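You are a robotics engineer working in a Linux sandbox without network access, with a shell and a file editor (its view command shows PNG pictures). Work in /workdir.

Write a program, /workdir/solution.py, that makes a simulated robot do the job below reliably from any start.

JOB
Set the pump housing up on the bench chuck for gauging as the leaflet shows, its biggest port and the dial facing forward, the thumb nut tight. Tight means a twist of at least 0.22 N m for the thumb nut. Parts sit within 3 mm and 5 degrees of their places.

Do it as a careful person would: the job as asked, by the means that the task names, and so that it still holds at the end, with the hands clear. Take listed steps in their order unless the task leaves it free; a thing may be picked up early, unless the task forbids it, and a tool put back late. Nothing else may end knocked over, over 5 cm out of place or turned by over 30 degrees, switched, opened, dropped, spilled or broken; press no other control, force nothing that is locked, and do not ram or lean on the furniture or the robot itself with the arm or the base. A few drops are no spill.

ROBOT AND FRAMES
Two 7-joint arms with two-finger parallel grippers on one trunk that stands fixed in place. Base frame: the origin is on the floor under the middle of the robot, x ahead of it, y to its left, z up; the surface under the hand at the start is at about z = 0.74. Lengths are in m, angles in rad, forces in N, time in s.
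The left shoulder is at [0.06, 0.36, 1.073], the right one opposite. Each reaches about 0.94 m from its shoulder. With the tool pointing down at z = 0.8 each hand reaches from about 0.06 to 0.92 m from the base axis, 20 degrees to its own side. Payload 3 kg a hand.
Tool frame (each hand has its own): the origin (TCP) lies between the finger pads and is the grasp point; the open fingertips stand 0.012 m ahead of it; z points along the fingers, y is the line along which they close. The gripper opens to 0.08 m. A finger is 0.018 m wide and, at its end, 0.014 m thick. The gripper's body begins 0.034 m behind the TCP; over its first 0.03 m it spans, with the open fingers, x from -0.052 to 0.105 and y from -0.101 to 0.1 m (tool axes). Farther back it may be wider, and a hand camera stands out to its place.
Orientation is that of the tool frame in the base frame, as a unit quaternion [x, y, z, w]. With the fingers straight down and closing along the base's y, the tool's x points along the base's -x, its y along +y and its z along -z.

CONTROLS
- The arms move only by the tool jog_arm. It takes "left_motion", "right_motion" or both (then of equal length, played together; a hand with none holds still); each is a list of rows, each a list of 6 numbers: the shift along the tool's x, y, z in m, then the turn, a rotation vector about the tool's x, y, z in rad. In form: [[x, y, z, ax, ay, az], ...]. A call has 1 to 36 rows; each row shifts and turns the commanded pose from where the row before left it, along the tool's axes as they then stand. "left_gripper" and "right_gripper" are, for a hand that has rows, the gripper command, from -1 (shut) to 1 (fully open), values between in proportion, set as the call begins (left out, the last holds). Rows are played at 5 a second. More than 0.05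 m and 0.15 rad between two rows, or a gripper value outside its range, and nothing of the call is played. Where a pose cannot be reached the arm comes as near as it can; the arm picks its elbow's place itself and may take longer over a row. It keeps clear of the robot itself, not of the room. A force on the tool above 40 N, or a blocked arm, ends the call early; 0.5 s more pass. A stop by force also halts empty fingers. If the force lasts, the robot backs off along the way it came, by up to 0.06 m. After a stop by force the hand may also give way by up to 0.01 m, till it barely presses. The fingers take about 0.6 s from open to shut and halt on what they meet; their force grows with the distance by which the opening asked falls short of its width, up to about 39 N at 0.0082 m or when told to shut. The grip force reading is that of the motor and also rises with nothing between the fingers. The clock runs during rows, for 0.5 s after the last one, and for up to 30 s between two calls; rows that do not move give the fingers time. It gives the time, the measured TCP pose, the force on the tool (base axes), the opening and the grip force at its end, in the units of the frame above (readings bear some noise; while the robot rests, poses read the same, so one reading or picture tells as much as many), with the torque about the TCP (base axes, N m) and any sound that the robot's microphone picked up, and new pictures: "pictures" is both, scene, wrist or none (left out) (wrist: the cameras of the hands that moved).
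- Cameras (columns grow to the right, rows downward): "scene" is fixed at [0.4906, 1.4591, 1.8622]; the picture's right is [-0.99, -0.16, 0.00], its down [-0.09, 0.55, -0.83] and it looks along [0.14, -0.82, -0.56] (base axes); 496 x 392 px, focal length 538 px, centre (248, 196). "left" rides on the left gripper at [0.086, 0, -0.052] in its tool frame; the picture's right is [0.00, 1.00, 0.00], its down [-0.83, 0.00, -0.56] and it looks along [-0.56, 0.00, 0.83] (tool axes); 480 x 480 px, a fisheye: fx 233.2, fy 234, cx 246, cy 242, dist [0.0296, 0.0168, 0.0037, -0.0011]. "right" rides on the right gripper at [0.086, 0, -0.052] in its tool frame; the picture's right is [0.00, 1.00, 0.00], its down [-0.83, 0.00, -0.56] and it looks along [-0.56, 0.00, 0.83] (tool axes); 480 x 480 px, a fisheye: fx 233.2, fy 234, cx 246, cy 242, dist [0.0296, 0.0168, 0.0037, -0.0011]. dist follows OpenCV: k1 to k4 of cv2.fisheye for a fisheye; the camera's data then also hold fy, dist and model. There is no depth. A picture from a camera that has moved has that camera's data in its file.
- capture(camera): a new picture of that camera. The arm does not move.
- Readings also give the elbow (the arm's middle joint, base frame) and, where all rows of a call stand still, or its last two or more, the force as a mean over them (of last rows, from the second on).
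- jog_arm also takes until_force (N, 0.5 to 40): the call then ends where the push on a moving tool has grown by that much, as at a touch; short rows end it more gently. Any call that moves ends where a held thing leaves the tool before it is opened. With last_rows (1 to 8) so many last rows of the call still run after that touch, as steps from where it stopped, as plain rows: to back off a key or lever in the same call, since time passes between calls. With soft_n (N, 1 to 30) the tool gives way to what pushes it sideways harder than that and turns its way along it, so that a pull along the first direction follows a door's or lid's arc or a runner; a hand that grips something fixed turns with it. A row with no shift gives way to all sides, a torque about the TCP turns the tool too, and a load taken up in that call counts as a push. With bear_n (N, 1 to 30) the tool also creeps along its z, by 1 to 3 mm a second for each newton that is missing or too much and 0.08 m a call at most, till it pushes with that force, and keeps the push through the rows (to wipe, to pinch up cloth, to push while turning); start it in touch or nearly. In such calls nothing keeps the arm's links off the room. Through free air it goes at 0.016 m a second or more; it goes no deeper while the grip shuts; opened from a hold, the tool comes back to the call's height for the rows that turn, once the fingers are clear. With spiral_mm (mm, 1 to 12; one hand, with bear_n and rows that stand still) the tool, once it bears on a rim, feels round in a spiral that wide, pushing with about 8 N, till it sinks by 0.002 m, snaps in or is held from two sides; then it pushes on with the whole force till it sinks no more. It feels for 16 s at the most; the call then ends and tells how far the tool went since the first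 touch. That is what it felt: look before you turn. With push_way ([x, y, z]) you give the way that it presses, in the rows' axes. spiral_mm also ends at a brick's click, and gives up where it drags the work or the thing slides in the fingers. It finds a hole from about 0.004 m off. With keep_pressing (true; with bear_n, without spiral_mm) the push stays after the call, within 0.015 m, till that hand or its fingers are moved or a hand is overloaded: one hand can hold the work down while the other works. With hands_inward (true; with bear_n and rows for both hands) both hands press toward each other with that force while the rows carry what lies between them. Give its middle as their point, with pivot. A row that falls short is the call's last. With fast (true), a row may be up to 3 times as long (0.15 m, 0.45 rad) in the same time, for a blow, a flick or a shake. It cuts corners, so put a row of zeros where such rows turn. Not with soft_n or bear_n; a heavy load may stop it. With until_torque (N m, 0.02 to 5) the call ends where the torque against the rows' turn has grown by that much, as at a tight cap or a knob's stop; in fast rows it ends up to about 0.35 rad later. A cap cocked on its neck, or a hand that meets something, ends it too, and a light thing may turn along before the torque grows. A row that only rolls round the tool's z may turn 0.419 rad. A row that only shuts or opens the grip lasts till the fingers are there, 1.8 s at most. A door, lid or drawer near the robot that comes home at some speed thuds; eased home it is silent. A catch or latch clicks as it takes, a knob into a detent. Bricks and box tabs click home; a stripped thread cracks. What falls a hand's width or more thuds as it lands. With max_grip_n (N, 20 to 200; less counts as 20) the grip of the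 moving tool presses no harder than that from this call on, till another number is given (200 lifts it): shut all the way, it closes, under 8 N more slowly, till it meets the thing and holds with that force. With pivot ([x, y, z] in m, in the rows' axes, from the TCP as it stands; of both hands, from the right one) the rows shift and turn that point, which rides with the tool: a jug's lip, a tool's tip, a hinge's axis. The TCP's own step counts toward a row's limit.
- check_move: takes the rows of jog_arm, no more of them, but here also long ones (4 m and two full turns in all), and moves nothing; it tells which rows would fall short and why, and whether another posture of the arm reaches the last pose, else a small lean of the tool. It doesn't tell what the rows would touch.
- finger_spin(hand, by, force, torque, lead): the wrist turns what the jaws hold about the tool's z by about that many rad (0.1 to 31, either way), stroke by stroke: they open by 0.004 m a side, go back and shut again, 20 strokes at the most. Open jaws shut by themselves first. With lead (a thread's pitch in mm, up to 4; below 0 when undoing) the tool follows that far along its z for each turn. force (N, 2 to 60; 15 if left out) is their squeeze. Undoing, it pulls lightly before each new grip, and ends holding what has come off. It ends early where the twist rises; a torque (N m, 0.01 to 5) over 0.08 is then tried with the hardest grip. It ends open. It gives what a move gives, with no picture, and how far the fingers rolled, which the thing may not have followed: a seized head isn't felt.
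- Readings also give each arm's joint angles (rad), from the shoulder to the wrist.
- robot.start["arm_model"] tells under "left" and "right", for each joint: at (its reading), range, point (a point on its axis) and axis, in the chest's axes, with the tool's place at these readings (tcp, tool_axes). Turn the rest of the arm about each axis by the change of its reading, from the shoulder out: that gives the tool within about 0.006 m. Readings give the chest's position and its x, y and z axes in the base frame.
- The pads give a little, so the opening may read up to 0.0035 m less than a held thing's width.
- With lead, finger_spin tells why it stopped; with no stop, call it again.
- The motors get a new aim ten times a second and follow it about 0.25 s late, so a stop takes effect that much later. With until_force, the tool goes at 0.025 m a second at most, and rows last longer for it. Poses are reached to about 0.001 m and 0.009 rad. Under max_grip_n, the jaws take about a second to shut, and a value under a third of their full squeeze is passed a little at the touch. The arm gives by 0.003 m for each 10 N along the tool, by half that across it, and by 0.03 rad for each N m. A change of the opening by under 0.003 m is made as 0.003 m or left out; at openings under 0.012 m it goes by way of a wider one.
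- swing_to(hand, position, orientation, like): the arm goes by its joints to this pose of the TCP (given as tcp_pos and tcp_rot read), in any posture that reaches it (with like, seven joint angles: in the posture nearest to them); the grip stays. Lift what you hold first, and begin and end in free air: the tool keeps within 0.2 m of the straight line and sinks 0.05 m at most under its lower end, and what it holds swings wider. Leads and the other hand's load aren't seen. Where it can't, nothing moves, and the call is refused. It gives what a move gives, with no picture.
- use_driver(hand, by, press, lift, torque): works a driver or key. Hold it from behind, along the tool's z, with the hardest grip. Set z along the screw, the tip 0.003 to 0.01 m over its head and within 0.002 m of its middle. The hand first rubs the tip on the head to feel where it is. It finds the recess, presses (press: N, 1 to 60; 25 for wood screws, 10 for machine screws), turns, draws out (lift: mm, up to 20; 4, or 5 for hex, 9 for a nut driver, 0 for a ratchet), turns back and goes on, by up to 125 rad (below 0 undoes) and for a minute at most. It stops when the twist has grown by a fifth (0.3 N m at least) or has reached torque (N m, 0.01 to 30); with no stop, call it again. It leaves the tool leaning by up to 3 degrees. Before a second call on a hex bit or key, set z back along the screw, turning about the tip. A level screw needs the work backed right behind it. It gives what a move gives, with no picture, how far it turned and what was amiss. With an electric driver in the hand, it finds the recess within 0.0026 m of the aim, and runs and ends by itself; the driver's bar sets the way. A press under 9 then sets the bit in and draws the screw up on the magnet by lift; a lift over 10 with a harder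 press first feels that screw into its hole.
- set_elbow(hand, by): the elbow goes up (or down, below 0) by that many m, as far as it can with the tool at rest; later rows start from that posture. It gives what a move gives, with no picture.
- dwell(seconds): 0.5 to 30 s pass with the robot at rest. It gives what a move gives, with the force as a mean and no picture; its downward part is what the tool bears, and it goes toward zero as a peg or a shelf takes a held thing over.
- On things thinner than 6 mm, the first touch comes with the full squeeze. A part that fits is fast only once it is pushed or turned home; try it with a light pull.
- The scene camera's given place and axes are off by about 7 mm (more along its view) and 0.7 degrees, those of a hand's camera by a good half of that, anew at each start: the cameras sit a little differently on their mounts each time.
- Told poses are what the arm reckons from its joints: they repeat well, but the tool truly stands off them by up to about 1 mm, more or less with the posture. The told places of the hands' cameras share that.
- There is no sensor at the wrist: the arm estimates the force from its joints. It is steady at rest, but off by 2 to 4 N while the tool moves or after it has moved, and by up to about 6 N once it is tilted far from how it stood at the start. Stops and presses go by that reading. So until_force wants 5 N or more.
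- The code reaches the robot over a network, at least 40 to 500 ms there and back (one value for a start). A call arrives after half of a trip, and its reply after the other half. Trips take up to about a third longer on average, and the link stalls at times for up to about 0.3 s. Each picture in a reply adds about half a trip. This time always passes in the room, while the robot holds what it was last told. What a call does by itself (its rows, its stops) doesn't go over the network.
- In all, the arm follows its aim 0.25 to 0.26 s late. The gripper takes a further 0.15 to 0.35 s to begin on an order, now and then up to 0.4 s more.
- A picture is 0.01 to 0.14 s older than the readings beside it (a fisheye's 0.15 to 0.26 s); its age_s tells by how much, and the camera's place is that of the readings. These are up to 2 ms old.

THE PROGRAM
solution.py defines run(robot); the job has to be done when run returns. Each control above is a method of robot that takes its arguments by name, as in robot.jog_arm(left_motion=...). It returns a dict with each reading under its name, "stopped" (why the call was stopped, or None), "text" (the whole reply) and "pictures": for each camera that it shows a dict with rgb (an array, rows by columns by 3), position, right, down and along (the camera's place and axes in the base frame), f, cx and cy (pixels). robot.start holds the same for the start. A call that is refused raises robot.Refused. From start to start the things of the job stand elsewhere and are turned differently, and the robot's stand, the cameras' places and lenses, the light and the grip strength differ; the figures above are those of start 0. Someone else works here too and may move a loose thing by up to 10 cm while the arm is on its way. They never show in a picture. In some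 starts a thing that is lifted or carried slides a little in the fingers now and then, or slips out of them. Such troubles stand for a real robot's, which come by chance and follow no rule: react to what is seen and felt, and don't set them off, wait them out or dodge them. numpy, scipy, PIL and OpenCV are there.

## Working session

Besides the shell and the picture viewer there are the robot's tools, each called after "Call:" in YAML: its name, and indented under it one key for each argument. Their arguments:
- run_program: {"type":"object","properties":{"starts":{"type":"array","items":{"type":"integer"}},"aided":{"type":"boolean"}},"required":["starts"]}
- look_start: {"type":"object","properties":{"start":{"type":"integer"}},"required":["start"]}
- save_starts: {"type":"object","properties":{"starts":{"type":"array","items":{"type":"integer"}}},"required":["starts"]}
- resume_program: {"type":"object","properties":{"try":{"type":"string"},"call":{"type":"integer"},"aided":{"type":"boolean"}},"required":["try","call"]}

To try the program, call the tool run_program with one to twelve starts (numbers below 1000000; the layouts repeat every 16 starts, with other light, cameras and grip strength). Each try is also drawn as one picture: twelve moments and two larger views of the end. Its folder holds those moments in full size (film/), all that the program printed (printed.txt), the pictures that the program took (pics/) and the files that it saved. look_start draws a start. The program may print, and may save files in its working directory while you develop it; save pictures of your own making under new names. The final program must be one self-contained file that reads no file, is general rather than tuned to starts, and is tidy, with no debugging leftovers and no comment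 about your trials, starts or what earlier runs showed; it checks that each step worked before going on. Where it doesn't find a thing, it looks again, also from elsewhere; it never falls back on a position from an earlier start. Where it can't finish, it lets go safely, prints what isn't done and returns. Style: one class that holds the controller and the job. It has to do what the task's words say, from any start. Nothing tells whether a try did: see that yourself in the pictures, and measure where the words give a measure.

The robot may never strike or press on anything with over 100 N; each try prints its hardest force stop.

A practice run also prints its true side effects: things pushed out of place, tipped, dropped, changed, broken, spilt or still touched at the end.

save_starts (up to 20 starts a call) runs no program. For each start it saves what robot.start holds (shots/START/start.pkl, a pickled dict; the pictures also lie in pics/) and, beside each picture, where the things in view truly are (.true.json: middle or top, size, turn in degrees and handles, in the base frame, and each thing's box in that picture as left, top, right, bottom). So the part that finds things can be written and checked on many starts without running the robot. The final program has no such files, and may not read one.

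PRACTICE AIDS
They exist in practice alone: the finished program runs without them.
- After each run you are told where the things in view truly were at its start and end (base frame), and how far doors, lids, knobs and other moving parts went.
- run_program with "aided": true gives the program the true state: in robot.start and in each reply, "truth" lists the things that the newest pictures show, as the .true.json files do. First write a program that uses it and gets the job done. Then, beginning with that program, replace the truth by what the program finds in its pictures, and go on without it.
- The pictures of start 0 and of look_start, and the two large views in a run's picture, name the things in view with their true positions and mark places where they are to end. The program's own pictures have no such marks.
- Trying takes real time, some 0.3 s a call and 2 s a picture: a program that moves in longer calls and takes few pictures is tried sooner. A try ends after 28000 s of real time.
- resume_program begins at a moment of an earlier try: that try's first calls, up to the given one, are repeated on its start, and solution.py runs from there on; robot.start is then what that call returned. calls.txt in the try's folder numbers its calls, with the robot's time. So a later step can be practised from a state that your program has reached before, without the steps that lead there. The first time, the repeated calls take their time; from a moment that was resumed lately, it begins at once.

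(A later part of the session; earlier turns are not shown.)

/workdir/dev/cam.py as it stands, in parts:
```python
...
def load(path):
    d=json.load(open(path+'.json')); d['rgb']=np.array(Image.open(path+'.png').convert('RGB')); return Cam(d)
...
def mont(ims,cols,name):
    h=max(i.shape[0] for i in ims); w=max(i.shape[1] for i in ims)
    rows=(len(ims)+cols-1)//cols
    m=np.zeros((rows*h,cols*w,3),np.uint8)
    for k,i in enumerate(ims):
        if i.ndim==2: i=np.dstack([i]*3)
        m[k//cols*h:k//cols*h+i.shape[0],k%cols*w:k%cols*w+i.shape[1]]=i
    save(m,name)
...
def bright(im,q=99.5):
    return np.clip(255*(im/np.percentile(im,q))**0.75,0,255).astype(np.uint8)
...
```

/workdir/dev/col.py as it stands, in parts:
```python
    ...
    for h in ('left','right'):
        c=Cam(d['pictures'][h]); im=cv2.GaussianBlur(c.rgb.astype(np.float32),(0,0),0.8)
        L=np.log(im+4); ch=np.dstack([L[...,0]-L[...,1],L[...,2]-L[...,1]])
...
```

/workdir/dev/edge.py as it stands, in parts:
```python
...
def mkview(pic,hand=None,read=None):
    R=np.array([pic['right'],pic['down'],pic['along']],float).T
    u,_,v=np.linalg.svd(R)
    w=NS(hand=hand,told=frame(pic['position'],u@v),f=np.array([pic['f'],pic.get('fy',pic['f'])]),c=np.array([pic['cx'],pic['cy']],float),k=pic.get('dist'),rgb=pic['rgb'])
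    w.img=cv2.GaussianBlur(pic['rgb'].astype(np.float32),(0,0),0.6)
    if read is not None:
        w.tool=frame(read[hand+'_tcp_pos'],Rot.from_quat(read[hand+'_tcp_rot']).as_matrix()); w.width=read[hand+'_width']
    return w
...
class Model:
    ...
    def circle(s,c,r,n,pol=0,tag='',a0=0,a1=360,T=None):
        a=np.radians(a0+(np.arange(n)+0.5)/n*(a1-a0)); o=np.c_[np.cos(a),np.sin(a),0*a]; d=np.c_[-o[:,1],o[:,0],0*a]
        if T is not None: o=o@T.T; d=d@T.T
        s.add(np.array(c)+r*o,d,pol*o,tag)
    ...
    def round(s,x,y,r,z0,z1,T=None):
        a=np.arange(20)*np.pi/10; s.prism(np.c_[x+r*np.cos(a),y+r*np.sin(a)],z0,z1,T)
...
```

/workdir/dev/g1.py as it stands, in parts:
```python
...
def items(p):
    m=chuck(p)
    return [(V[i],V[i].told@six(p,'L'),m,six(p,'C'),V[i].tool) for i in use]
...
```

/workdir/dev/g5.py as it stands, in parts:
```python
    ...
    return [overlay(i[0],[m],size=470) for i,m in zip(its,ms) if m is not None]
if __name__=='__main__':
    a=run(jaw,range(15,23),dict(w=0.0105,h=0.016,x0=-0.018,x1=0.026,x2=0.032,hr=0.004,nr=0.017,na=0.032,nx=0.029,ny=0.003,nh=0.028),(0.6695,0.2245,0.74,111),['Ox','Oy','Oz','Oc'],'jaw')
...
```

View /workdir/pics/a.png

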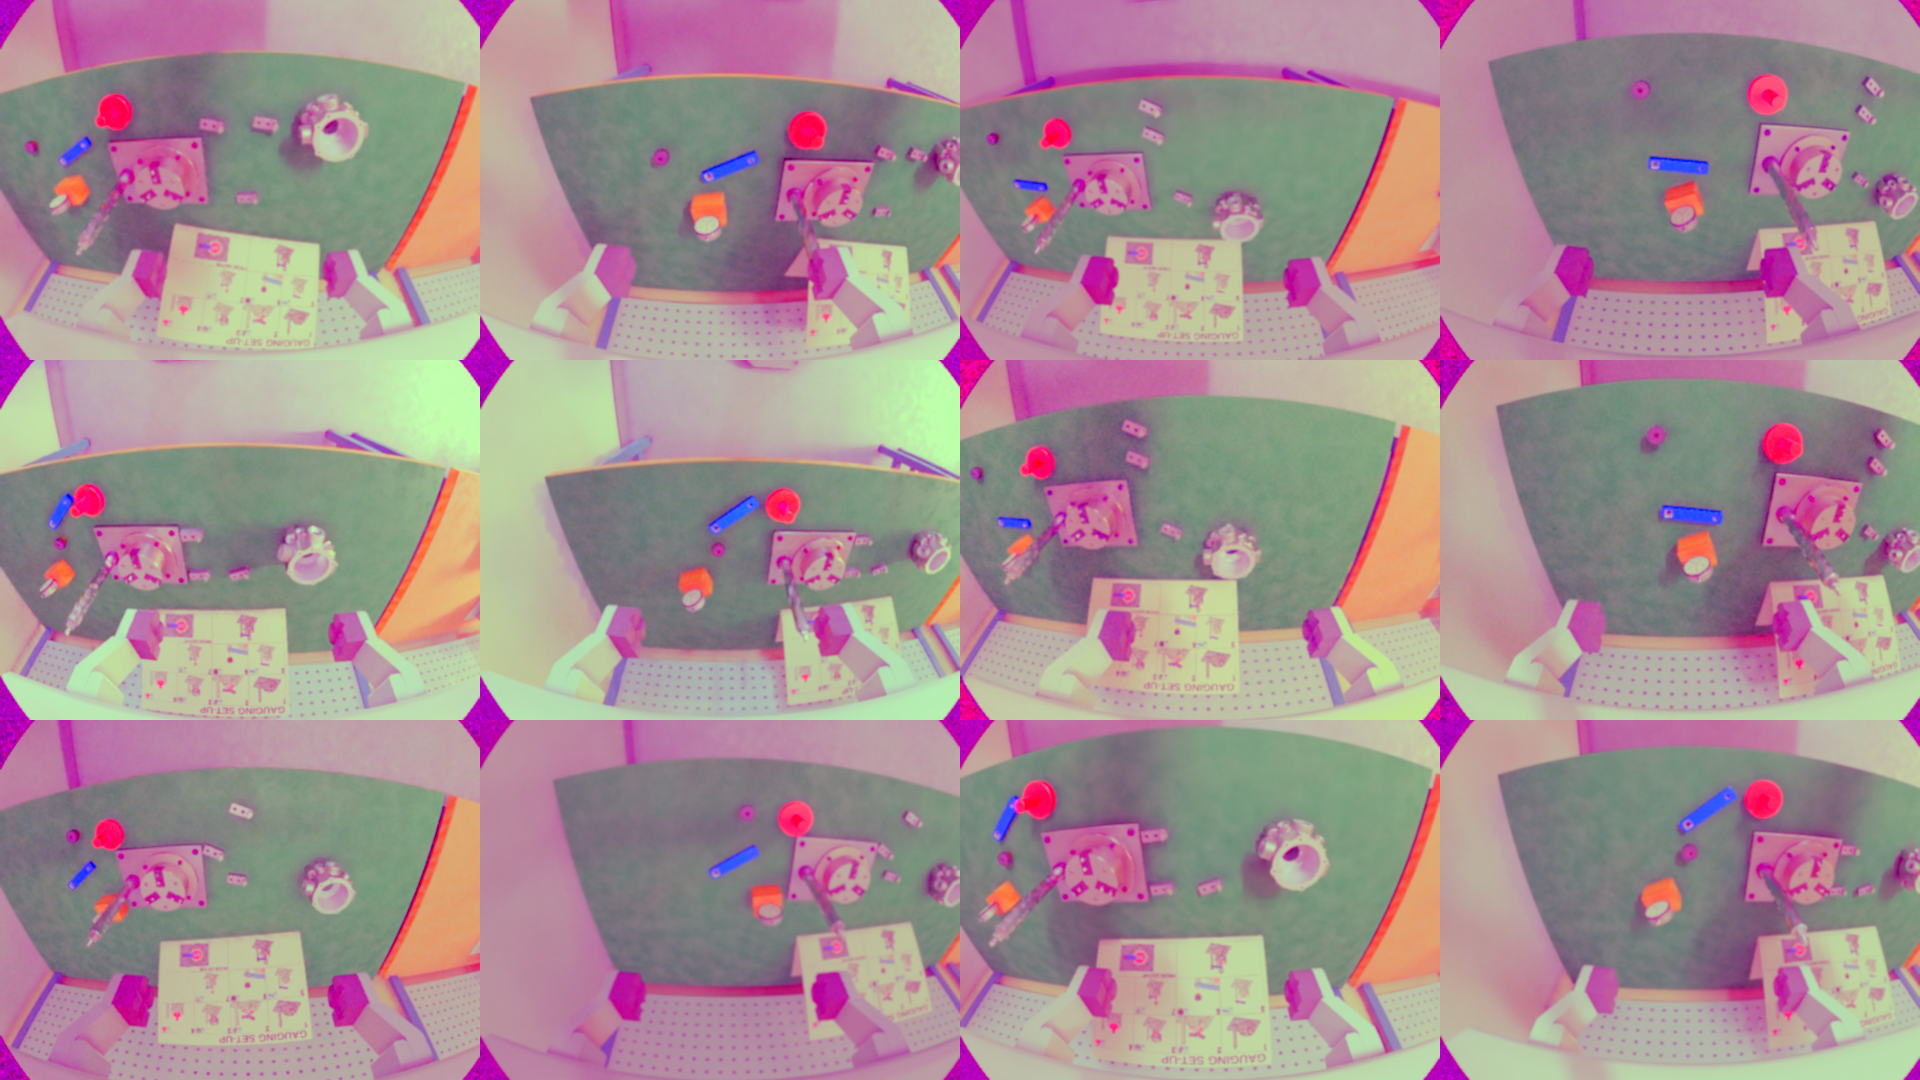

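```bash
mkdir -p /workdir/src; cd /workdir/src; cat > a_geometry.py <<'EOF'
"""Sets a pump housing up on a bench chuck for gauging.

The parts are found by fitting edge models to the pictures of the hand cameras. Each part is
picked up, lined up with its seat in one picture that shows both, pressed home and checked.
"""
from functools import lru_cache
from types import SimpleNamespace

import cv2
import numpy as np
from numpy.lib.stride_tricks import sliding_window_view
from scipy.spatial import ConvexHull
from scipy.spatial.transform import Rotation

MM = 0.001
DEGREE = np.pi / 180
X, Y, Z = np.eye(3)


# ---------------------------------------------------------------- frames

def unit(vector):
    vector = np.asarray(vector, float)
    return vector / (np.linalg.norm(vector, axis=-1, keepdims=True) + 1e-12)


def frame(position=(0, 0, 0), rotation=None):
    pose = np.eye(4)
    pose[:3, 3] = position
    if rotation is not None:
        pose[:3, :3] = rotation
    return pose


def turn(vector):
    return cv2.Rodrigues(np.array(vector, float))[0]


def turn_vector(rotation):
    return Rotation.from_matrix(rotation[:3, :3]).as_rotvec()


def twist(step):
    return frame(step[:3], turn(step[3:]))


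def inverse(pose):
    return frame(-pose[:3, :3].T @ pose[:3, 3], pose[:3, :3].T)


def transform(pose, points):
    return np.asarray(points) @ pose[:3, :3].T + pose[:3, 3]


def shifted(pose, offset):
    return frame(pose[:3, 3] + offset, pose[:3, :3])


def level(x, y, z, degrees=0):
    return frame((x, y, z), turn(Z * degrees * DEGREE))


def axes_along(z, y):
    """The rotation whose z is as given and whose y is as near to the given one as can be."""
    z = unit(z)
    x = unit(np.cross(y, z))
    return np.column_stack([x, np.cross(z, x), z])


def swing(start, end):
    """The shortest turn that takes one direction to another, as a rotation vector."""
    axis = np.cross(start, end)
    return unit(axis) * np.arctan2(np.linalg.norm(axis), start @ end)


def gap(first, second):
    """The distance and the angle between two poses."""
    return (np.linalg.norm(first[:3, 3] - second[:3, 3]),
            np.linalg.norm(turn_vector(first[:3, :3].T @ second[:3, :3])))


# ---------------------------------------------------------------- shapes (drawn in mm)
# An edge point is a row: place, direction, the way to its darker side (or zeros), and the
# signed radius of the rod whose outline it stands for (or zero).

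def edge_rows(places, directions, dark=0.0, radius=0.0):
    ones = np.ones_like(places)
    return np.hstack([places * MM, directions * ones, dark * ones, radius * MM * ones[:, :1]])


def line(start, end, count, dark=0.0, trim=0.15, radius=0.0):
    start, end = np.array(start, float), np.array(end, float)
    places = start + np.linspace(trim, 1 - trim, count)[:, None] * (end - start)
    return edge_rows(places, unit(end - start), dark, radius)


def rod(start, end, radius, count):
    return np.vstack([line(start, end, count, trim=0, radius=side * radius) for side in (1, -1)])


def ring(centre, radius, count, dark=0, span=(0, 360), axes=np.eye(3)):
    """A circle; dark is 1 where it is darker outside and -1 where it is darker inside."""
    angles = (span[0] + (np.arange(count) + 0.5) / count * (span[1] - span[0])) * DEGREE
    outward = np.outer(np.cos(angles), axes[:, 0]) + np.outer(np.sin(angles), axes[:, 1])
    return edge_rows(centre + radius * outward, np.cross(axes[:, 2], outward), dark * outward)


def outline(corners, z, counts, dark=0, trim=0.15):
    """The sides of a level polygon whose corners run counter-clockwise."""
    points = [np.array([*corner, z], float) for corner in corners]
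    return np.vstack([line(a, b, count, dark * np.cross(unit(b - a), Z), trim)
                      for a, b, count in zip(points, points[1:] + points[:1], counts)])


def rectangle(x0, x1, y0, y1, degrees=0):
    return np.array([[x0, y0], [x1, y0], [x1, y1], [x0, y1]]) @ turn(Z * degrees * DEGREE)[:2, :2].T


def polar(radius, degrees, z):
    return np.array([radius * np.cos(degrees * DEGREE), radius * np.sin(degrees * DEGREE), z])


def prism(corners, low, high):
    return np.array([[*corner, z] for corner in corners for z in (low, high)], float)


def box(x0, x1, y0, y1, low, high):
    return prism(rectangle(x0, x1, y0, y1), low, high)


def cylinder(start, end, radius, sides=12):
    axes = axes_along(np.subtract(end, start), (0.3, 0.9, 0.1))
    rim = np.array([axes @ polar(radius, 360 * k / sides, 0) for k in range(sides)])
    return np.vstack([rim + start, rim + end])


def skin_points(hull, spacing):
    points = []
    for corners in hull.points[hull.simplices]:
        count = int(2 * np.linalg.norm(corners - corners[[1, 2, 0]], axis=1).max() / spacing) + 1
        a, b = np.tril_indices(count + 1)
        points.append(np.column_stack([count - a, a - b, b]) @ corners / count)
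    points = np.vstack(points)
    kept = np.unique(np.round(points / spacing), axis=0, return_index=True)[1]
    return np.vstack([hull.points[hull.vertices], points[kept]])


def make_shape(solids, edges=(), colour=None, spacing=8):
    """A body made of convex solids, each given by its corners, with the edges that it shows."""
    hulls = [ConvexHull(corners * MM) for corners in solids]
    planes = [np.unique(hull.equations.round(6) + 0.0, axis=0) for hull in hulls]
    corners = np.vstack(solids) * MM
    centre = (corners.min(0) + corners.max(0)) / 2
    return SimpleNamespace(
        planes=np.vstack(planes), starts=np.cumsum([0] + [len(group) for group in planes[:-1]]),
        skin=np.vstack([skin_points(hull, spacing * MM) for hull in hulls]),
        edges=np.vstack(edges) if len(edges) else None, colour=colour, centre=centre,
        radius=np.linalg.norm(corners - centre, axis=1).max())


def distance_to(shape, points):
    """A lower bound on how far points, in the shape's frame, are from it."""
    heights = points @ shape.planes[:, :3].T + shape.planes[:, 3]
    return np.maximum.reduceat(heights, shape.starts, axis=-1).min(-1)


def screened(shape, points, eye, grow):
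    """Which points, in the shape's frame, it hides from the eye if it is so much thicker."""
    normals = shape.planes[:, :3].T
    height = points @ normals + (shape.planes[:, 3] - grow)
    slope = (eye - points) @ normals
    crossing = -height / np.where(np.abs(slope) < 1e-12, 1e-12, slope)
    enters = np.maximum.reduceat(np.where(slope < 0, crossing, 0), shape.starts, axis=-1)
    leaves = np.minimum.reduceat(np.where(slope < 0, 1, crossing), shape.starts, axis=-1)
    return (np.maximum(enters, 0) < np.minimum(leaves, 1)).any(-1)


EOF
cat > b_models.py <<'EOF'
CHUCK_TOP, JAW_SEAT, JAW_TOP = 73.5, 37.0, 16.3
POST_Y, POST_SHOULDER = -97.0, 225.5
HOUSING_FLOOR, HOUSING_TOP = 34.0, 88.0
ARM_TOP, ARM_REACH = 14.1, 97.0
SLOTS = (-60, 60, 180)
FACING = axes_along(X, Y)


def chuck_shape():
    """The chuck with its plate and post; the origin lies on the bench under its middle."""
    plate = rectangle(-83.7, 83.7, -129.4, 89.0)
    square = rectangle(-6, 6, POST_Y - 6, POST_Y + 6)
    post = [np.array([0, POST_Y, POST_SHOULDER + z]) for z in (-POST_SHOULDER, -40, -4, 0, 15, 26, 29)]
    solids = [prism(plate, 0, 15.3), cylinder((0, 0, 0), Z * 28.8, 74.2, 20),
              cylinder((0, 0, 0), Z * CHUCK_TOP, 53.4, 20), cylinder(post[0], post[3], 12.9),
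              cylinder(post[0], post[0] + Z * 30, 18), cylinder(post[3], post[6], 3.9, 8),
              prism(square, POST_SHOULDER, POST_SHOULDER + 11.4)]
    edges = [outline(plate, 15.3, (12,) * 4), ring(Z * 28.8, 74.2, 36), ring(Z * CHUCK_TOP, 53.4, 40),
             rod(post[1], post[2], 12.9, 6), ring(post[3], 12.8, 24), rod(post[4], post[5], 3.95, 5),
             ring(post[6], 3.0, 8), outline(square, POST_SHOULDER, (3,) * 4, trim=0.25)]
    edges += [ring((x, y, 16.9), 7.83, 10, -1) for x in (-70, 70) for y in (-115, 75)]
    for slot in SLOTS:
        edges.append(outline(rectangle(12.15, 52, -10.65, 10.65, slot), CHUCK_TOP, (12, 0, 12, 8), -1))
        edges.append(ring(polar(-41, slot, CHUCK_TOP), 5.05, 8))
        solids += [cylinder(polar(radius, slot, CHUCK_TOP), polar(radius, slot, CHUCK_TOP + 10), 3.2, 6)
                   for radius in (JAW_SEAT - 9, JAW_SEAT + 9)]
    return make_shape(solids, edges, 'grey', 12)


def jaw_shape():
    """A top jaw; the origin lies under it between the holes and x points to the nose."""
    body = [(-18, -10.3), (25.85, -10.3), (31.8, 0), (25.85, 10.3), (-18, 10.3)]
    nose = [polar(-17.4, angle, 0)[:2] + (JAW_SEAT, 0) for angle in range(-30, 31, 15)]
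    nose += [(28.5, -2.5), (28.5, 2.5)]
    edges = [outline(body, z, (10, 3, 3, 10, 6)) for z in (0, JAW_TOP)]
    edges += [line((*corner, 0), (*corner, JAW_TOP), 3, trim=0.25) for corner in body]
    edges += [ring((x, 0, JAW_TOP), 3.7, 14, -1) for x in (-9, 9)]
    edges += [outline(nose, 28.2, (2,) * 7, trim=0.25)]
    edges += [line((*nose[k], JAW_TOP), (*nose[k], 28.2), 3, trim=0.25) for k in (0, 4)]
    return make_shape([prism(body, 0, JAW_TOP), prism(nose, JAW_TOP, 28.2)], edges, 'grey', 5)


def housing_shape():
    """The pump housing; the origin lies under its bore and the biggest port faces -x."""
    holes = (-164.5, -132.5, -67.5, 22.6, 107.5)
    top = Z * HOUSING_TOP
    solids = [prism(rectangle(37, 46, -10.5, 10.5, angle), 0, HOUSING_TOP) for angle in range(0, 360, 26)]
    solids += [cylinder((0, 0, 0), Z * HOUSING_FLOOR, 40)]
    solids += [cylinder(polar(46, angle, 0), polar(46, angle, 30), 13, 8) for angle in (-131, -12, 106)]
    edges = [ring(top, 36.8, 48), ring(Z * HOUSING_FLOOR, 18.7, 16), ring(Z * HOUSING_FLOOR, 36.2, 20)]
    for angle, following in zip(holes, holes[1:] + (holes[0] + 360,)):
        edges.append(ring(polar(44.5, angle, HOUSING_TOP), 1.95, 10, -1))
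        edges.append(ring(polar(44.5, angle, HOUSING_TOP), 6.0, 5, span=(angle - 45, angle + 45)))
        if following - angle > 40:
            edges.append(ring(top, 47.15, int(following - angle) // 7, span=(angle + 13, following - 13)))
    ports = ((179.5, 54.5, 17.7), (-100.6, 59.8, 16.25), (-8, 48, 14), (84, 58, 20), (152, 74, 9), (-152, 36, 10))
    for angle, z, radius in ports:
        solids.append(cylinder(polar(44, angle, z), polar(63, angle, z), radius, 8))
    for angle, z, radius in ports[:2]:
        edges.append(ring(polar(63.2, angle, z), radius, 14, axes=axes_along(polar(1, angle, 0), Z)))
    return make_shape(solids, edges, 'grey', 10)


def disc_shape():
    return make_shape([cylinder((0, 0, 0), Z * 17.5, 36.3, 20), cylinder((0, 0, 0), Z * 70.2, 11.55)],
                      [ring(Z * 17.5, 36.3, 40), ring(Z * 0, 36.3, 40), ring(Z * 70.2, 11.55, 16),
                       rod(Z * 23, Z * 67, 11.55, 10)], 'red')


def arm_shape():
    """The gauge arm; the origin lies under the square hole and x points to the round one."""
    bar = rectangle(-14.9, 111.4, -12.9, 12.9)
    edges = [outline(bar, z, (20, 5, 20, 5), trim=0.1) for z in (0, ARM_TOP)]
    edges += [outline(rectangle(-7.55, 7.55, -7.55, 7.55), ARM_TOP, (5,) * 4, trim=0.2),
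              ring((ARM_REACH, 0, ARM_TOP), 4.0, 12)]
    return make_shape([prism(bar, 0, ARM_TOP)], edges, 'blue')


def nut_shape():
    return make_shape([cylinder(Z * 12.9, Z * 28.1, 16.4, 16), cylinder((0, 0, 0), Z * 13, 10.3)],
                      [ring(Z * 28.1, 4.45, 12), ring(Z * 28.1, 16.4, 36), ring(Z * 12.9, 16.4, 24),
                       rod(Z * 15, Z * 26, 16.8, 4), ring(Z * 0, 10.3, 16)], 'black', 5)


def dial_shape():
    """The dial gauge; the origin lies on the stem's axis in the middle and the face looks along -x."""
    return make_shape([cylinder(X * -11.9, X * 11, 27, 20), cylinder(Z * -79, Z * 34.7, 3.8, 8)],
                      [ring(X * -11.9, 25.25, 48, 1, axes=FACING), ring(X * -5.6, 28.2, 24, axes=FACING),
                       ring(X * 11, 27, 24, axes=FACING), rod(Z * 29.5, Z * 33.5, 3.85, 3),
                       rod(Z * -32, Z * -56, 3.85, 8)], 'grey', 6)


def rest_shape():
    block = rectangle(-30, 30, -35, 35)
    edges = [outline(block, z, (8,) * 4) for z in (0, 50)]
    edges += [line((*corner, 0), (*corner, 50), 5) for corner in block]
    return make_shape([prism(block, 0, 50)], edges, 'wood', 10)


def leaflet_shape():
    """The leaflet's stand; the origin lies under the middle of its front edge."""
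    face = [(0, -210, 0), (0, 210, 0), (140, 210, 262), (140, -210, 262)]
    edges = [line(face[k], face[(k + 1) % 4], count, trim=0.04) for k, count in enumerate((40, 20, 20, 20))]
    return make_shape([np.array(face + [(200, -210, 0), (200, 210, 0)], float)], edges, 'grey', 40)


@lru_cache(maxsize=None)
def finger_shape(opening):
    """Both fingers, opened by so many mm, in the tool's frame."""
    tip = box(-9.5, 9.5, 0, 14, -8, 12)
    shank = np.vstack([box(-10.5, 10.5, 5, 15, -8, -7), box(-10.5, 10.5, 5, 27, -36, -24)])
    return make_shape([(corners + Y * opening / 2) * (1, side, 1) for corners in (tip, shank)
                       for side in (1, -1)], spacing=6)


SHAPES = dict(chuck=chuck_shape(), jaw=jaw_shape(), housing=housing_shape(), disc=disc_shape(),
              arm=arm_shape(), nut=nut_shape(), dial=dial_shape(), rest=rest_shape(),
              leaflet=leaflet_shape())
GRIPPER = make_shape([np.vstack([box(-21, 21, -101, 101, -35, -34), box(-32, 32, -103, 101, -105, -80)]),
                      box(-53, -26, -18, 18, -78, -36)], spacing=10)
WRIST = make_shape([box(70, 107, -15, 15, -82, -43), cylinder((25, 0, -92), (75, 0, -72), 7, 6),
                    cylinder(Z * -105, Z * -265, 47), box(-42, 42, 25, 90, -146, -105),
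                    box(-8, 8, -98, -40, -126, -105)], spacing=12)


EOF
cat > c_vision.py <<'EOF'
# ---------------------------------------------------------------- seeing

MOUNT = frame((0.086, 0, -0.052), axes_along(turn(Y * -34.2 * DEGREE) @ Z, -X))
# Log ratios of red and of blue to green, less those of the bench.
HUES = dict(bench=(0, 0), grey=(0.32, 0.19), red=(1.3, -0.05), blue=(-0.4, 0.7), wood=(0.62, -0.25))
ROUGH = ((6, 2.0), (4, 1.2), (3, 0.8))
FINE = ((4, 1.5), (3, 0.8), (2.5, 0.5), (2, 0.5))
WINDOW = 10


def project(view, points):
    """The pixels of points that are given in the camera's frame."""
    off_axis = np.hypot(points[..., 0], points[..., 1]) + 1e-12
    angle = np.arctan2(off_axis, points[..., 2])
    scale = angle * np.polyval(view.lens, angle ** 2) / off_axis
    return view.middle + view.focal * points[..., :2] * scale[..., None]


def sight_lines(view, pixels):
    """The directions, in the base frame, in which pixels look."""
    flat = (pixels - view.middle) / view.focal
    bent = np.linalg.norm(flat, axis=-1, keepdims=True) + 1e-12
    angle = bent
    for _ in range(8):
        angle = bent / np.polyval(view.lens, angle ** 2)
    return np.concatenate([np.sin(angle) * flat / bent, np.cos(angle)], -1) @ view.camera[:3, :3].T


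def at_height(view, directions, height):
    eye = view.camera[:3, 3]
    return eye + directions * ((height - eye[2]) / np.minimum(directions[..., 2], -1e-3))[..., None]


def in_picture(view, pixels):
    return ((np.linalg.norm(pixels - view.middle, axis=-1) < 1.1 * view.focal[0])
            & (pixels > 5).all(-1) & (pixels < np.array(view.image.shape[1::-1]) - 6).all(-1))


def sample(image, pixels):
    pixels = pixels.astype(np.float32)
    return cv2.remap(image, pixels[..., 0], pixels[..., 1], cv2.INTER_CUBIC, borderMode=cv2.BORDER_REPLICATE)


def tones(image):
    """Per pixel: the log ratios of red and of blue to green, and the log of green."""
    logs = np.log(cv2.GaussianBlur(image, (0, 0), 0.7) + 4)
    return np.dstack([logs[..., 0] - logs[..., 1], logs[..., 2] - logs[..., 1], logs[..., 1]])


def colour_mask(view, colour):
    if not view.masks:
        relative = tones(view.image) - view.bench_tone
        nearest = np.argmin([((relative[..., :2] - hue) ** 2).sum(-1) for hue in HUES.values()], 0)
        view.masks = {name: nearest == index for index, name in enumerate(HUES)}
        view.masks['black'] = view.masks['grey'] & (relative[..., 2] < -0.2)
    return view.masks[colour]


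def edge_places(shape, eye):
    """Where the edge points lie for an eye in the shape's frame, and which of them it sees."""
    places, along, radius = shape.edges[:, :3], shape.edges[:, 3:6], shape.edges[:, 9:]
    toward = eye - places
    toward -= along * (toward * along).sum(-1, keepdims=True)
    share = np.minimum(np.abs(radius) / (np.linalg.norm(toward, axis=-1, keepdims=True) + 1e-9), 0.99)
    toward = unit(toward)
    places = places + np.abs(radius) * share * toward + radius * np.sqrt(1 - share ** 2) * np.cross(along, toward)
    return places, ~screened(shape, places, eye, -0.3 * MM)


def covered(view, points, covers):
    """Which points are hidden by the hand or by the covers, a list of shapes with their poses."""
    hidden = np.zeros(len(points), bool)
    for shape, pose in view.hand_parts + covers:
        back = inverse(pose)
        hidden |= screened(shape, transform(back, points), transform(back, view.camera[:3, 3]), 0.8 * MM)
    return hidden


def find_edges(view, shape, pose, covers, reach):
    """Looks across each visible edge point, up to reach pixels away, for the picture's edge."""
    relative = inverse(view.camera) @ pose
    places, seen = edge_places(shape, inverse(relative)[:3, 3])
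    facing = seen.sum()
    pixels = project(view, transform(relative, places))
    seen &= in_picture(view, pixels)
    seen[seen] = ~covered(view, transform(pose, places[seen]), covers)
    if seen.sum() < 8:
        return None
    places, pixels, edges = places[seen], pixels[seen], shape.edges[seen]
    along, dark = (project(view, transform(relative, places + 1e-4 * edges[:, k:k + 3])) - pixels for k in (3, 6))
    along = unit(along)
    across = along[:, ::-1] * (-1, 1)
    sense = np.sign((dark * across).sum(1).round(9))[:, None]
    steps = np.arange(-reach - 1, reach + 1.01, 0.5)
    strips = [sample(view.image, pixels[:, None] + steps[:, None] * across[:, None] + side * along[:, None])
              for side in (-1, 0, 1)]
    profile = sum(strips) / 3
    slope = profile[:, 2:] - profile[:, :-2]
    brightness = profile.mean((1, 2))[:, None] + 15
    strength = np.sqrt((slope ** 2).mean(2)) / brightness * (slope.sum(2) * sense <= 0)
    skew = np.sqrt(((strips[2] - strips[0])[:, 1:-1] ** 2).mean(2)) / 2 / brightness
    steps = steps[1:-1]
    peaks = (strength[:, 1:-1] >= strength[:, :-2]) & (strength[:, 1:-1] > strength[:, 2:])
    merit = peaks * strength[:, 1:-1] * np.exp(-(steps[1:-1] / reach) ** 2)
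    rows, best = np.arange(len(places)), merit.argmax(1) + 1
    before, peak, after = (strength[rows, best + k] for k in (-1, 0, 1))
    found = merit.max(1) > 0
    offset = found * (steps[best] + 0.25 * (before - after) / np.minimum(before - 2 * peak + after, -1e-9))
    weight = found * np.clip((peak - 0.015) / 0.05, 0, 1) * np.clip(2 - 2.5 * skew[rows, best] / (peak + 1e-9), 0, 1)
    return SimpleNamespace(places=places, across=across, goal=(pixels * across).sum(1) + offset,
                           offset=offset, weight=weight, share=seen.sum() / facing)


def adjust(views, shape, arrange, spread, covers, rounds):
    """Finds the numbers for which the shape's edges best meet those in the pictures.

    arrange(numbers) gives the cameras' poses and the shape's; spread is how far each number
    is expected to be from zero.
    """
    numbers = np.zeros(len(spread))
    stiffness = np.diag((1.2 / np.asarray(spread)) ** 2)
    for reach, tolerance in rounds:
        cameras, pose = arrange(numbers)
        for view, camera in zip(views, cameras):
            view.camera = camera
        matches = [find_edges(view, shape, pose, covers, reach) for view in views]
        if not any(matches):
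            break

        def misses(trial):
            cameras, pose = arrange(trial)
            return np.concatenate([
                (project(view, transform(inverse(camera) @ pose, match.places)) * match.across).sum(1) - match.goal
                for view, camera, match in zip(views, cameras, matches) if match])

        weight = np.concatenate([match.weight for match in matches if match])
        miss = misses(numbers)
        slopes = np.column_stack([(misses(numbers + 1e-6 * one) - miss) / 1e-6 for one in np.eye(len(numbers))])
        step = np.zeros(len(numbers))
        for _ in range(6):
            trust = weight / (1 + ((miss + slopes @ step) / tolerance) ** 2)
            step = -np.linalg.solve(slopes.T @ (slopes * trust[:, None]) + stiffness,
                                    slopes.T @ (trust * miss) + stiffness @ numbers)
        numbers = numbers + step
    return numbers


def fit(views, shape, pose, spread, covers, rounds=FINE, pivot=None):
    """The pose, near the given one, that suits the pictures; spread is in mm and degrees."""
    if pivot is None:
        pivot = frame(transform(pose, shape.centre))
    local = inverse(pivot) @ pose
    cameras = [view.camera for view in views]
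    numbers = adjust(views, shape, lambda step: (cameras, pivot @ twist(step) @ local),
                     np.multiply(spread, (MM, MM, MM, DEGREE, DEGREE, DEGREE)), covers, rounds)
    return pivot @ twist(numbers) @ local


def likeness(view, shape, pose, covers):
    """From 0 to 1, how well the picture bears out edges and colour of the shape at this pose."""
    match = find_edges(view, shape, pose, covers, 2)
    if match is None:
        return 0.0
    edges = np.mean(match.weight * np.exp(-0.5 * (match.offset / 0.8) ** 2)) * min(1, match.share / 0.5)
    points = transform(pose, shape.skin[::1 + len(shape.skin) // 200])
    pixels = project(view, transform(inverse(view.camera), points))
    pixels = pixels[in_picture(view, pixels) & ~covered(view, points, covers)].round().astype(int)
    coloured = colour_mask(view, shape.colour)[pixels[:, 1], pixels[:, 0]].sum() / max(len(pixels), 1)
    return edges * min(1, coloured / 0.45)


def edge_layers(view, axes, step, half):
    """A small plain picture round a sight line, as 8 layers of edges by their direction and 16
    more that also tell which side is darker."""
    fine = int(np.ceil(step * view.focal[0] / 1.5))
    size = 2 * half + 1
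    ticks = ((np.arange(size * fine) + 0.5) / fine - 0.5 - half) * step
    directions = ticks[None, :, None] * axes[:, 0] + ticks[:, None, None] * axes[:, 1] + axes[:, 2]
    patch = sample(view.image, project(view, directions @ view.camera[:3, :3]))
    patch = cv2.resize(patch, (size, size), interpolation=cv2.INTER_AREA)
    right, down = (cv2.Sobel(patch, cv2.CV_32F, k, 1 - k) / 8 for k in (1, 0))
    whole = np.sqrt((right ** 2 + down ** 2).mean(2)) + 1e-6
    firm = np.clip((whole / (cv2.blur(patch.mean(2), (7, 7)) + 15) - 0.015) / 0.05, 0, 1)
    firm *= whole / cv2.dilate(whole, np.ones((3, 3)))
    layers = np.zeros((25, size, size), np.float32)
    for k in range(8):
        slope = right * np.float32(np.cos(k * np.pi / 8)) + down * np.float32(np.sin(k * np.pi / 8))
        layers[k] = firm * (np.sqrt((slope ** 2).mean(2)) / whole) ** 8
        layers[k + 8] = layers[k] * (slope.sum(2) < 0)
        layers[k + 16] = layers[k] - layers[k + 8]
    return np.array([(layer + cv2.dilate(layer, np.ones((3, 3)))) / 2 for layer in layers])


def scan(view, shape, stances, seed):
    """Slides each stance, a pose of the shape at its height, over the picture round a point;
    gives the best score of each and where the shape's centre then lies."""
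    eye = view.camera[:3, 3]
    axes = axes_along(seed - eye, (0.6, 0.8, 0))
    step = shape.radius / 24 / np.linalg.norm(seed - eye)
    span = 32
    windows = sliding_window_view(edge_layers(view, axes, step, span + WINDOW), (2 * WINDOW + 1,) * 2, (1, 2))
    rotations = stances[:, :3, :3]
    heights = (rotations @ shape.centre + stances[:, :3, 3])[:, 2]
    origins = at_height(view, np.tile(axes[:, 2], (len(stances), 1)), heights) - rotations @ shape.centre
    places, seen = edge_places(shape, (eye - origins)[:, None] @ rotations)

    def flatten(points):
        local = (points @ rotations.transpose(0, 2, 1) + (origins - eye)[:, None]) @ axes
        return local[..., :2] / np.maximum(local[..., 2:], 1e-3) / step

    pixels = flatten(places)
    along, dark = (flatten(places + 1e-4 * shape.edges[:, k:k + 3]) - pixels for k in (3, 6))
    across = along[..., ::-1] * (-1, 1)
    sense = np.sign((dark * across).sum(-1).round(12))
    layer = np.round(np.arctan2(across[..., 1], across[..., 0]) * 8 / np.pi).astype(int)
    layer = np.where(sense == 0, layer % 8, 8 + (layer + 8 * (sense < 0)) % 16)
    seen &= (np.abs(pixels) < span).all(-1)
    pixels = np.clip(pixels.round().astype(int) + span, 0, 2 * span)
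    scores = np.array([windows[k[ok], at[ok, 1], at[ok, 0]].sum(0).ravel() / (ok.sum() + 10)
                       for k, at, ok in zip(layer, pixels, seen)])
    down, right = (np.array(np.divmod(scores.argmax(1), 2 * WINDOW + 1)) - WINDOW) * step
    return scores.max(1), at_height(view, np.column_stack([right, down, np.ones(len(right))]) @ axes.T, heights)


def search(view, shape, stances, around, within, covers, spread, tries=10):
    """The poses of the shape that the picture suggests near a place, the likeliest first."""
    height = np.median([transform(stance, shape.centre)[2] for stance in stances])
    mask = cv2.erode(colour_mask(view, shape.colour).astype(np.uint8), np.ones((2, 2)))
    pixels = np.argwhere(mask[::2, ::2])[:, ::-1] * 2.0
    points = at_height(view, sight_lines(view, pixels[in_picture(view, pixels)]), height)
    points = points[np.linalg.norm(points[:, :2] - around[:2], axis=1) < within]
    points = points[::1 + len(points) // 6000]
    points = points[~covered(view, points, covers)]
    cell = shape.radius * WINDOW / 15
    cells, counts = np.unique(np.round(points[:, :2] / cell), axis=0, return_counts=True)
    guesses = []
    for x, y in cells[counts > 1] * cell:
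        scores, centres = scan(view, shape, stances, np.array([x, y, height]))
        guesses += [(scores[k], frame(centres[k] - stances[k, :3, :3] @ shape.centre, stances[k, :3, :3]))
                    for k in np.argsort(-scores)[:12]]
    chosen = []
    for _, pose in sorted(guesses, key=lambda guess: -guess[0]):
        if all(np.max(np.divide(gap(pose, other), (0.3 * shape.radius, 0.3))) > 1 for other in chosen):
            chosen.append(pose)
        if len(chosen) == tries:
            break
    poses = [fit([view], shape, pose, spread, covers, ROUGH + FINE[-2:]) for pose in chosen]
    return sorted(((likeness(view, shape, pose, covers), pose) for pose in poses), key=lambda found: -found[0])


def make_view(picture, tool, opening, mount, bench_tone=None):
    view = SimpleNamespace(
        image=cv2.GaussianBlur(picture['rgb'].astype(np.float32), (0, 0), 0.6), masks={}, tool=tool,
        camera=tool @ mount, focal=np.array([picture['f'], picture['fy']]), bench_tone=bench_tone,
        middle=np.array([picture['cx'], picture['cy']], float), lens=[*picture['dist'][::-1], 1],
        hand_parts=[(GRIPPER, tool), (finger_shape(round(opening / MM)), tool)])
    return view


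EOF
cat > ../dev/t1.py <<'EOF'
import sys,time,pickle,json
sys.path.insert(0,'/workdir/dev')
exec(''.join(open(f'/workdir/src/{n}.py').read() for n in ('a_geometry','b_models','c_vision')))
from cam import mont,bright,save
np.set_printoptions(suppress=True,precision=4,linewidth=200)
def startview(s,h):
    d=pickle.load(open(f'/workdir/shots/{s}/start.pkl','rb'))
    T=frame(d[h+'_tcp_pos'],Rotation.from_quat(d[h+'_tcp_rot']).as_matrix())
    v=make_view(d['pictures'][h],T,d[h+'_width'],MOUNT)
    g=np.stack(np.meshgrid(np.linspace(0.55,0.9,40),np.linspace(-.45,.45,60),[0.74]),-1).reshape(-1,3)
    px=project(v,transform(inverse(v.camera),g)); px=px[in_picture(v,px)].astype(int)
    v.bench_tone=np.median(tones(v.image)[px[:,1],px[:,0]],0)
    return v,json.load(open(f'/workdir/shots/{s}/pics/000_{h}.true.json'))['things']
def draw(im,v,shape,T,col,k=2):
    rel=inverse(v.camera)@T; P,seen=edge_places(shape,inverse(rel)[:3,3])
    for p in project(v,transform(rel,P[seen])): cv2.circle(im,tuple((((p+.5)*k-.5)*16).astype(int)),14,col,-1,cv2.LINE_AA,4)
def yaw(T): return np.degrees(np.arctan2(T[1,0],T[0,0]))
FLAT=(10,10,0.01,0.01,0.01,10)
if __name__=='__main__':
  for k,s in SHAPES.items(): print(k,len(s.planes),len(s.skin),len(s.edges),round(s.radius,3))
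  print(len(GRIPPER.skin),len(WRIST.skin),len(finger_shape(30).skin), MOUNT)
  ims=[]
  for s in map(int,sys.argv[1:]):
    for h in ('left','right'):
        v,tr=startview(s,h); im=cv2.resize(bright(v.image),None,fx=2,fy=2); cov=[]; out=[]
        for kind in ('chuck','leaflet')+(('housing','jaw') if h=='left' else ('disc','arm','rest','dial','nut')):
            t=time.time(); sh=SHAPES[kind]
            st=np.array([level(0,0,0.74+(0.0843 if kind=='dial' else 0),a) for a in (range(0,360,6) if kind not in('disc','nut') else [0])])
            ar,wi={'chuck':((0.75,0),0.3),'leaflet':((1.05,0.1),0.3)}.get(kind,((0.72,0.22 if h=='left' else -0.2),0.3))
            r=search(v,sh,st,np.array(ar),wi,cov,FLAT,14)
            keep=[]
            for q,T in r:
                if all(np.linalg.norm(transform(T,sh.centre)-transform(U,sh.centre))>0.02 for _,U in keep): keep.append((q,T))
            n=3 if kind=='jaw' else 1
            out.append(f'{kind} {time.time()-t:.1f}s '+' '.join(f'{q:.2f}'+(f'({T[0,3]:.3f},{T[1,3]:.3f},{yaw(T):.0f})' if i<n else '') for i,(q,T) in enumerate(keep[:n+1])))
            for q,T in keep[:n]: draw(im,v,sh,T,(255,0,255)); cov.append((sh,T))
        print(s,h,' | '.join(out)); ims.append(im[140:800])
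  mont(ims,2,'a')
EOF
cd ../dev; python3 t1.py 0 25 27
```

```text
chuck 142 1674 350 0.187
jaw 16 224 127 0.03
housing 188 1776 232 0.075
disc 36 344 116 0.05
arm 6 218 132 0.065
nut 32 268 96 0.022
dial 32 406 118 0.057
rest 6 246 84 0.052
leaflet 5 273 100 0.267
684 821 392 [[ 0.     -0.8271 -0.5621  0.086 ]
 [ 1.      0.      0.      0.    ]
 [-0.     -0.5621  0.8271 -0.052 ]
 [ 0.      0.      0.      1.    ]]
0 left chuck 1.6s 0.70(0.760,0.022,1) 0.49 | leaflet 0.3s 0.80(0.970,0.209,-12) 0.69 | housing 3.9s 0.79(0.641,0.358,19) 0.30 | jaw 1.6s 0.83(0.828,0.197,94) 0.81(0.648,0.128,77) 0.70(0.645,0.231,79) 0.12
0 right chuck 1.7s 0.78(0.757,0.020,-0) 0.55 | leaflet 0.2s 0.86(1.368,-0.077,-139) 0.81 | disc 0.1s 0.81(0.602,-0.071,0) 0.32 | arm 0.2s 0.80(0.671,-0.182,-65) 0.54 | rest 0.2s 0.59(0.797,-0.271,6) 0.36 | dial 0.9s 0.85(0.797,-0.273,8) 0.41 | nut 0.5s 0.85(0.659,-0.366,-0) 0.29
25 left chuck 1.7s 0.74(0.759,0.025,-0) 0.56 | leaflet 0.4s 0.82(0.975,0.159,0) 0.60 | housing 4.6s 0.70(0.839,0.344,15) | jaw 1.6s 0.75(0.801,0.199,64) 0.73(0.629,0.141,64) 0.70(0.566,0.141,62) 0.19
25 right chuck 1.7s 0.73(0.757,0.015,-1) 0.57 | leaflet 0.3s 0.53(1.188,0.395,-84) 0.36 | disc 0.1s 0.81(0.613,-0.107,-0) 0.32 | arm 0.3s 0.78(0.763,-0.323,84) 0.52 | rest 0.3s 0.65(0.851,-0.263,-161) 0.46 | dial 1.0s 0.81(0.849,-0.263,21) 0.51 | nut 0.5s 0.81(0.605,-0.338,-0) 0.45
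27 left chuck 1.6s 0.75(0.762,0.011,0) 0.51 | leaflet 0.3s 0.98(1.273,0.186,-173) 0.72 | housing 3.7s 0.83(0.767,0.400,2) 0.31 | jaw 1.8s 0.80(0.765,0.176,80) 0.79(0.692,0.124,65) 0.72(0.597,0.188,69) 0.47
27 right chuck 1.7s 0.76(0.760,0.022,-0) 0.52 | leaflet 0.3s 0.84(0.965,0.157,6) 0.55 | disc 0.0s 0.77(0.635,-0.114,-0) 0.23 | arm 0.2s 0.83(0.769,-0.290,121) 0.55 | rest 0.2s 0.75(0.839,-0.165,-172) 0.48 | dial 0.9s 0.78(0.839,-0.166,7) 0.41 | nut 0.0s 0.78(0.624,-0.222,0)
```

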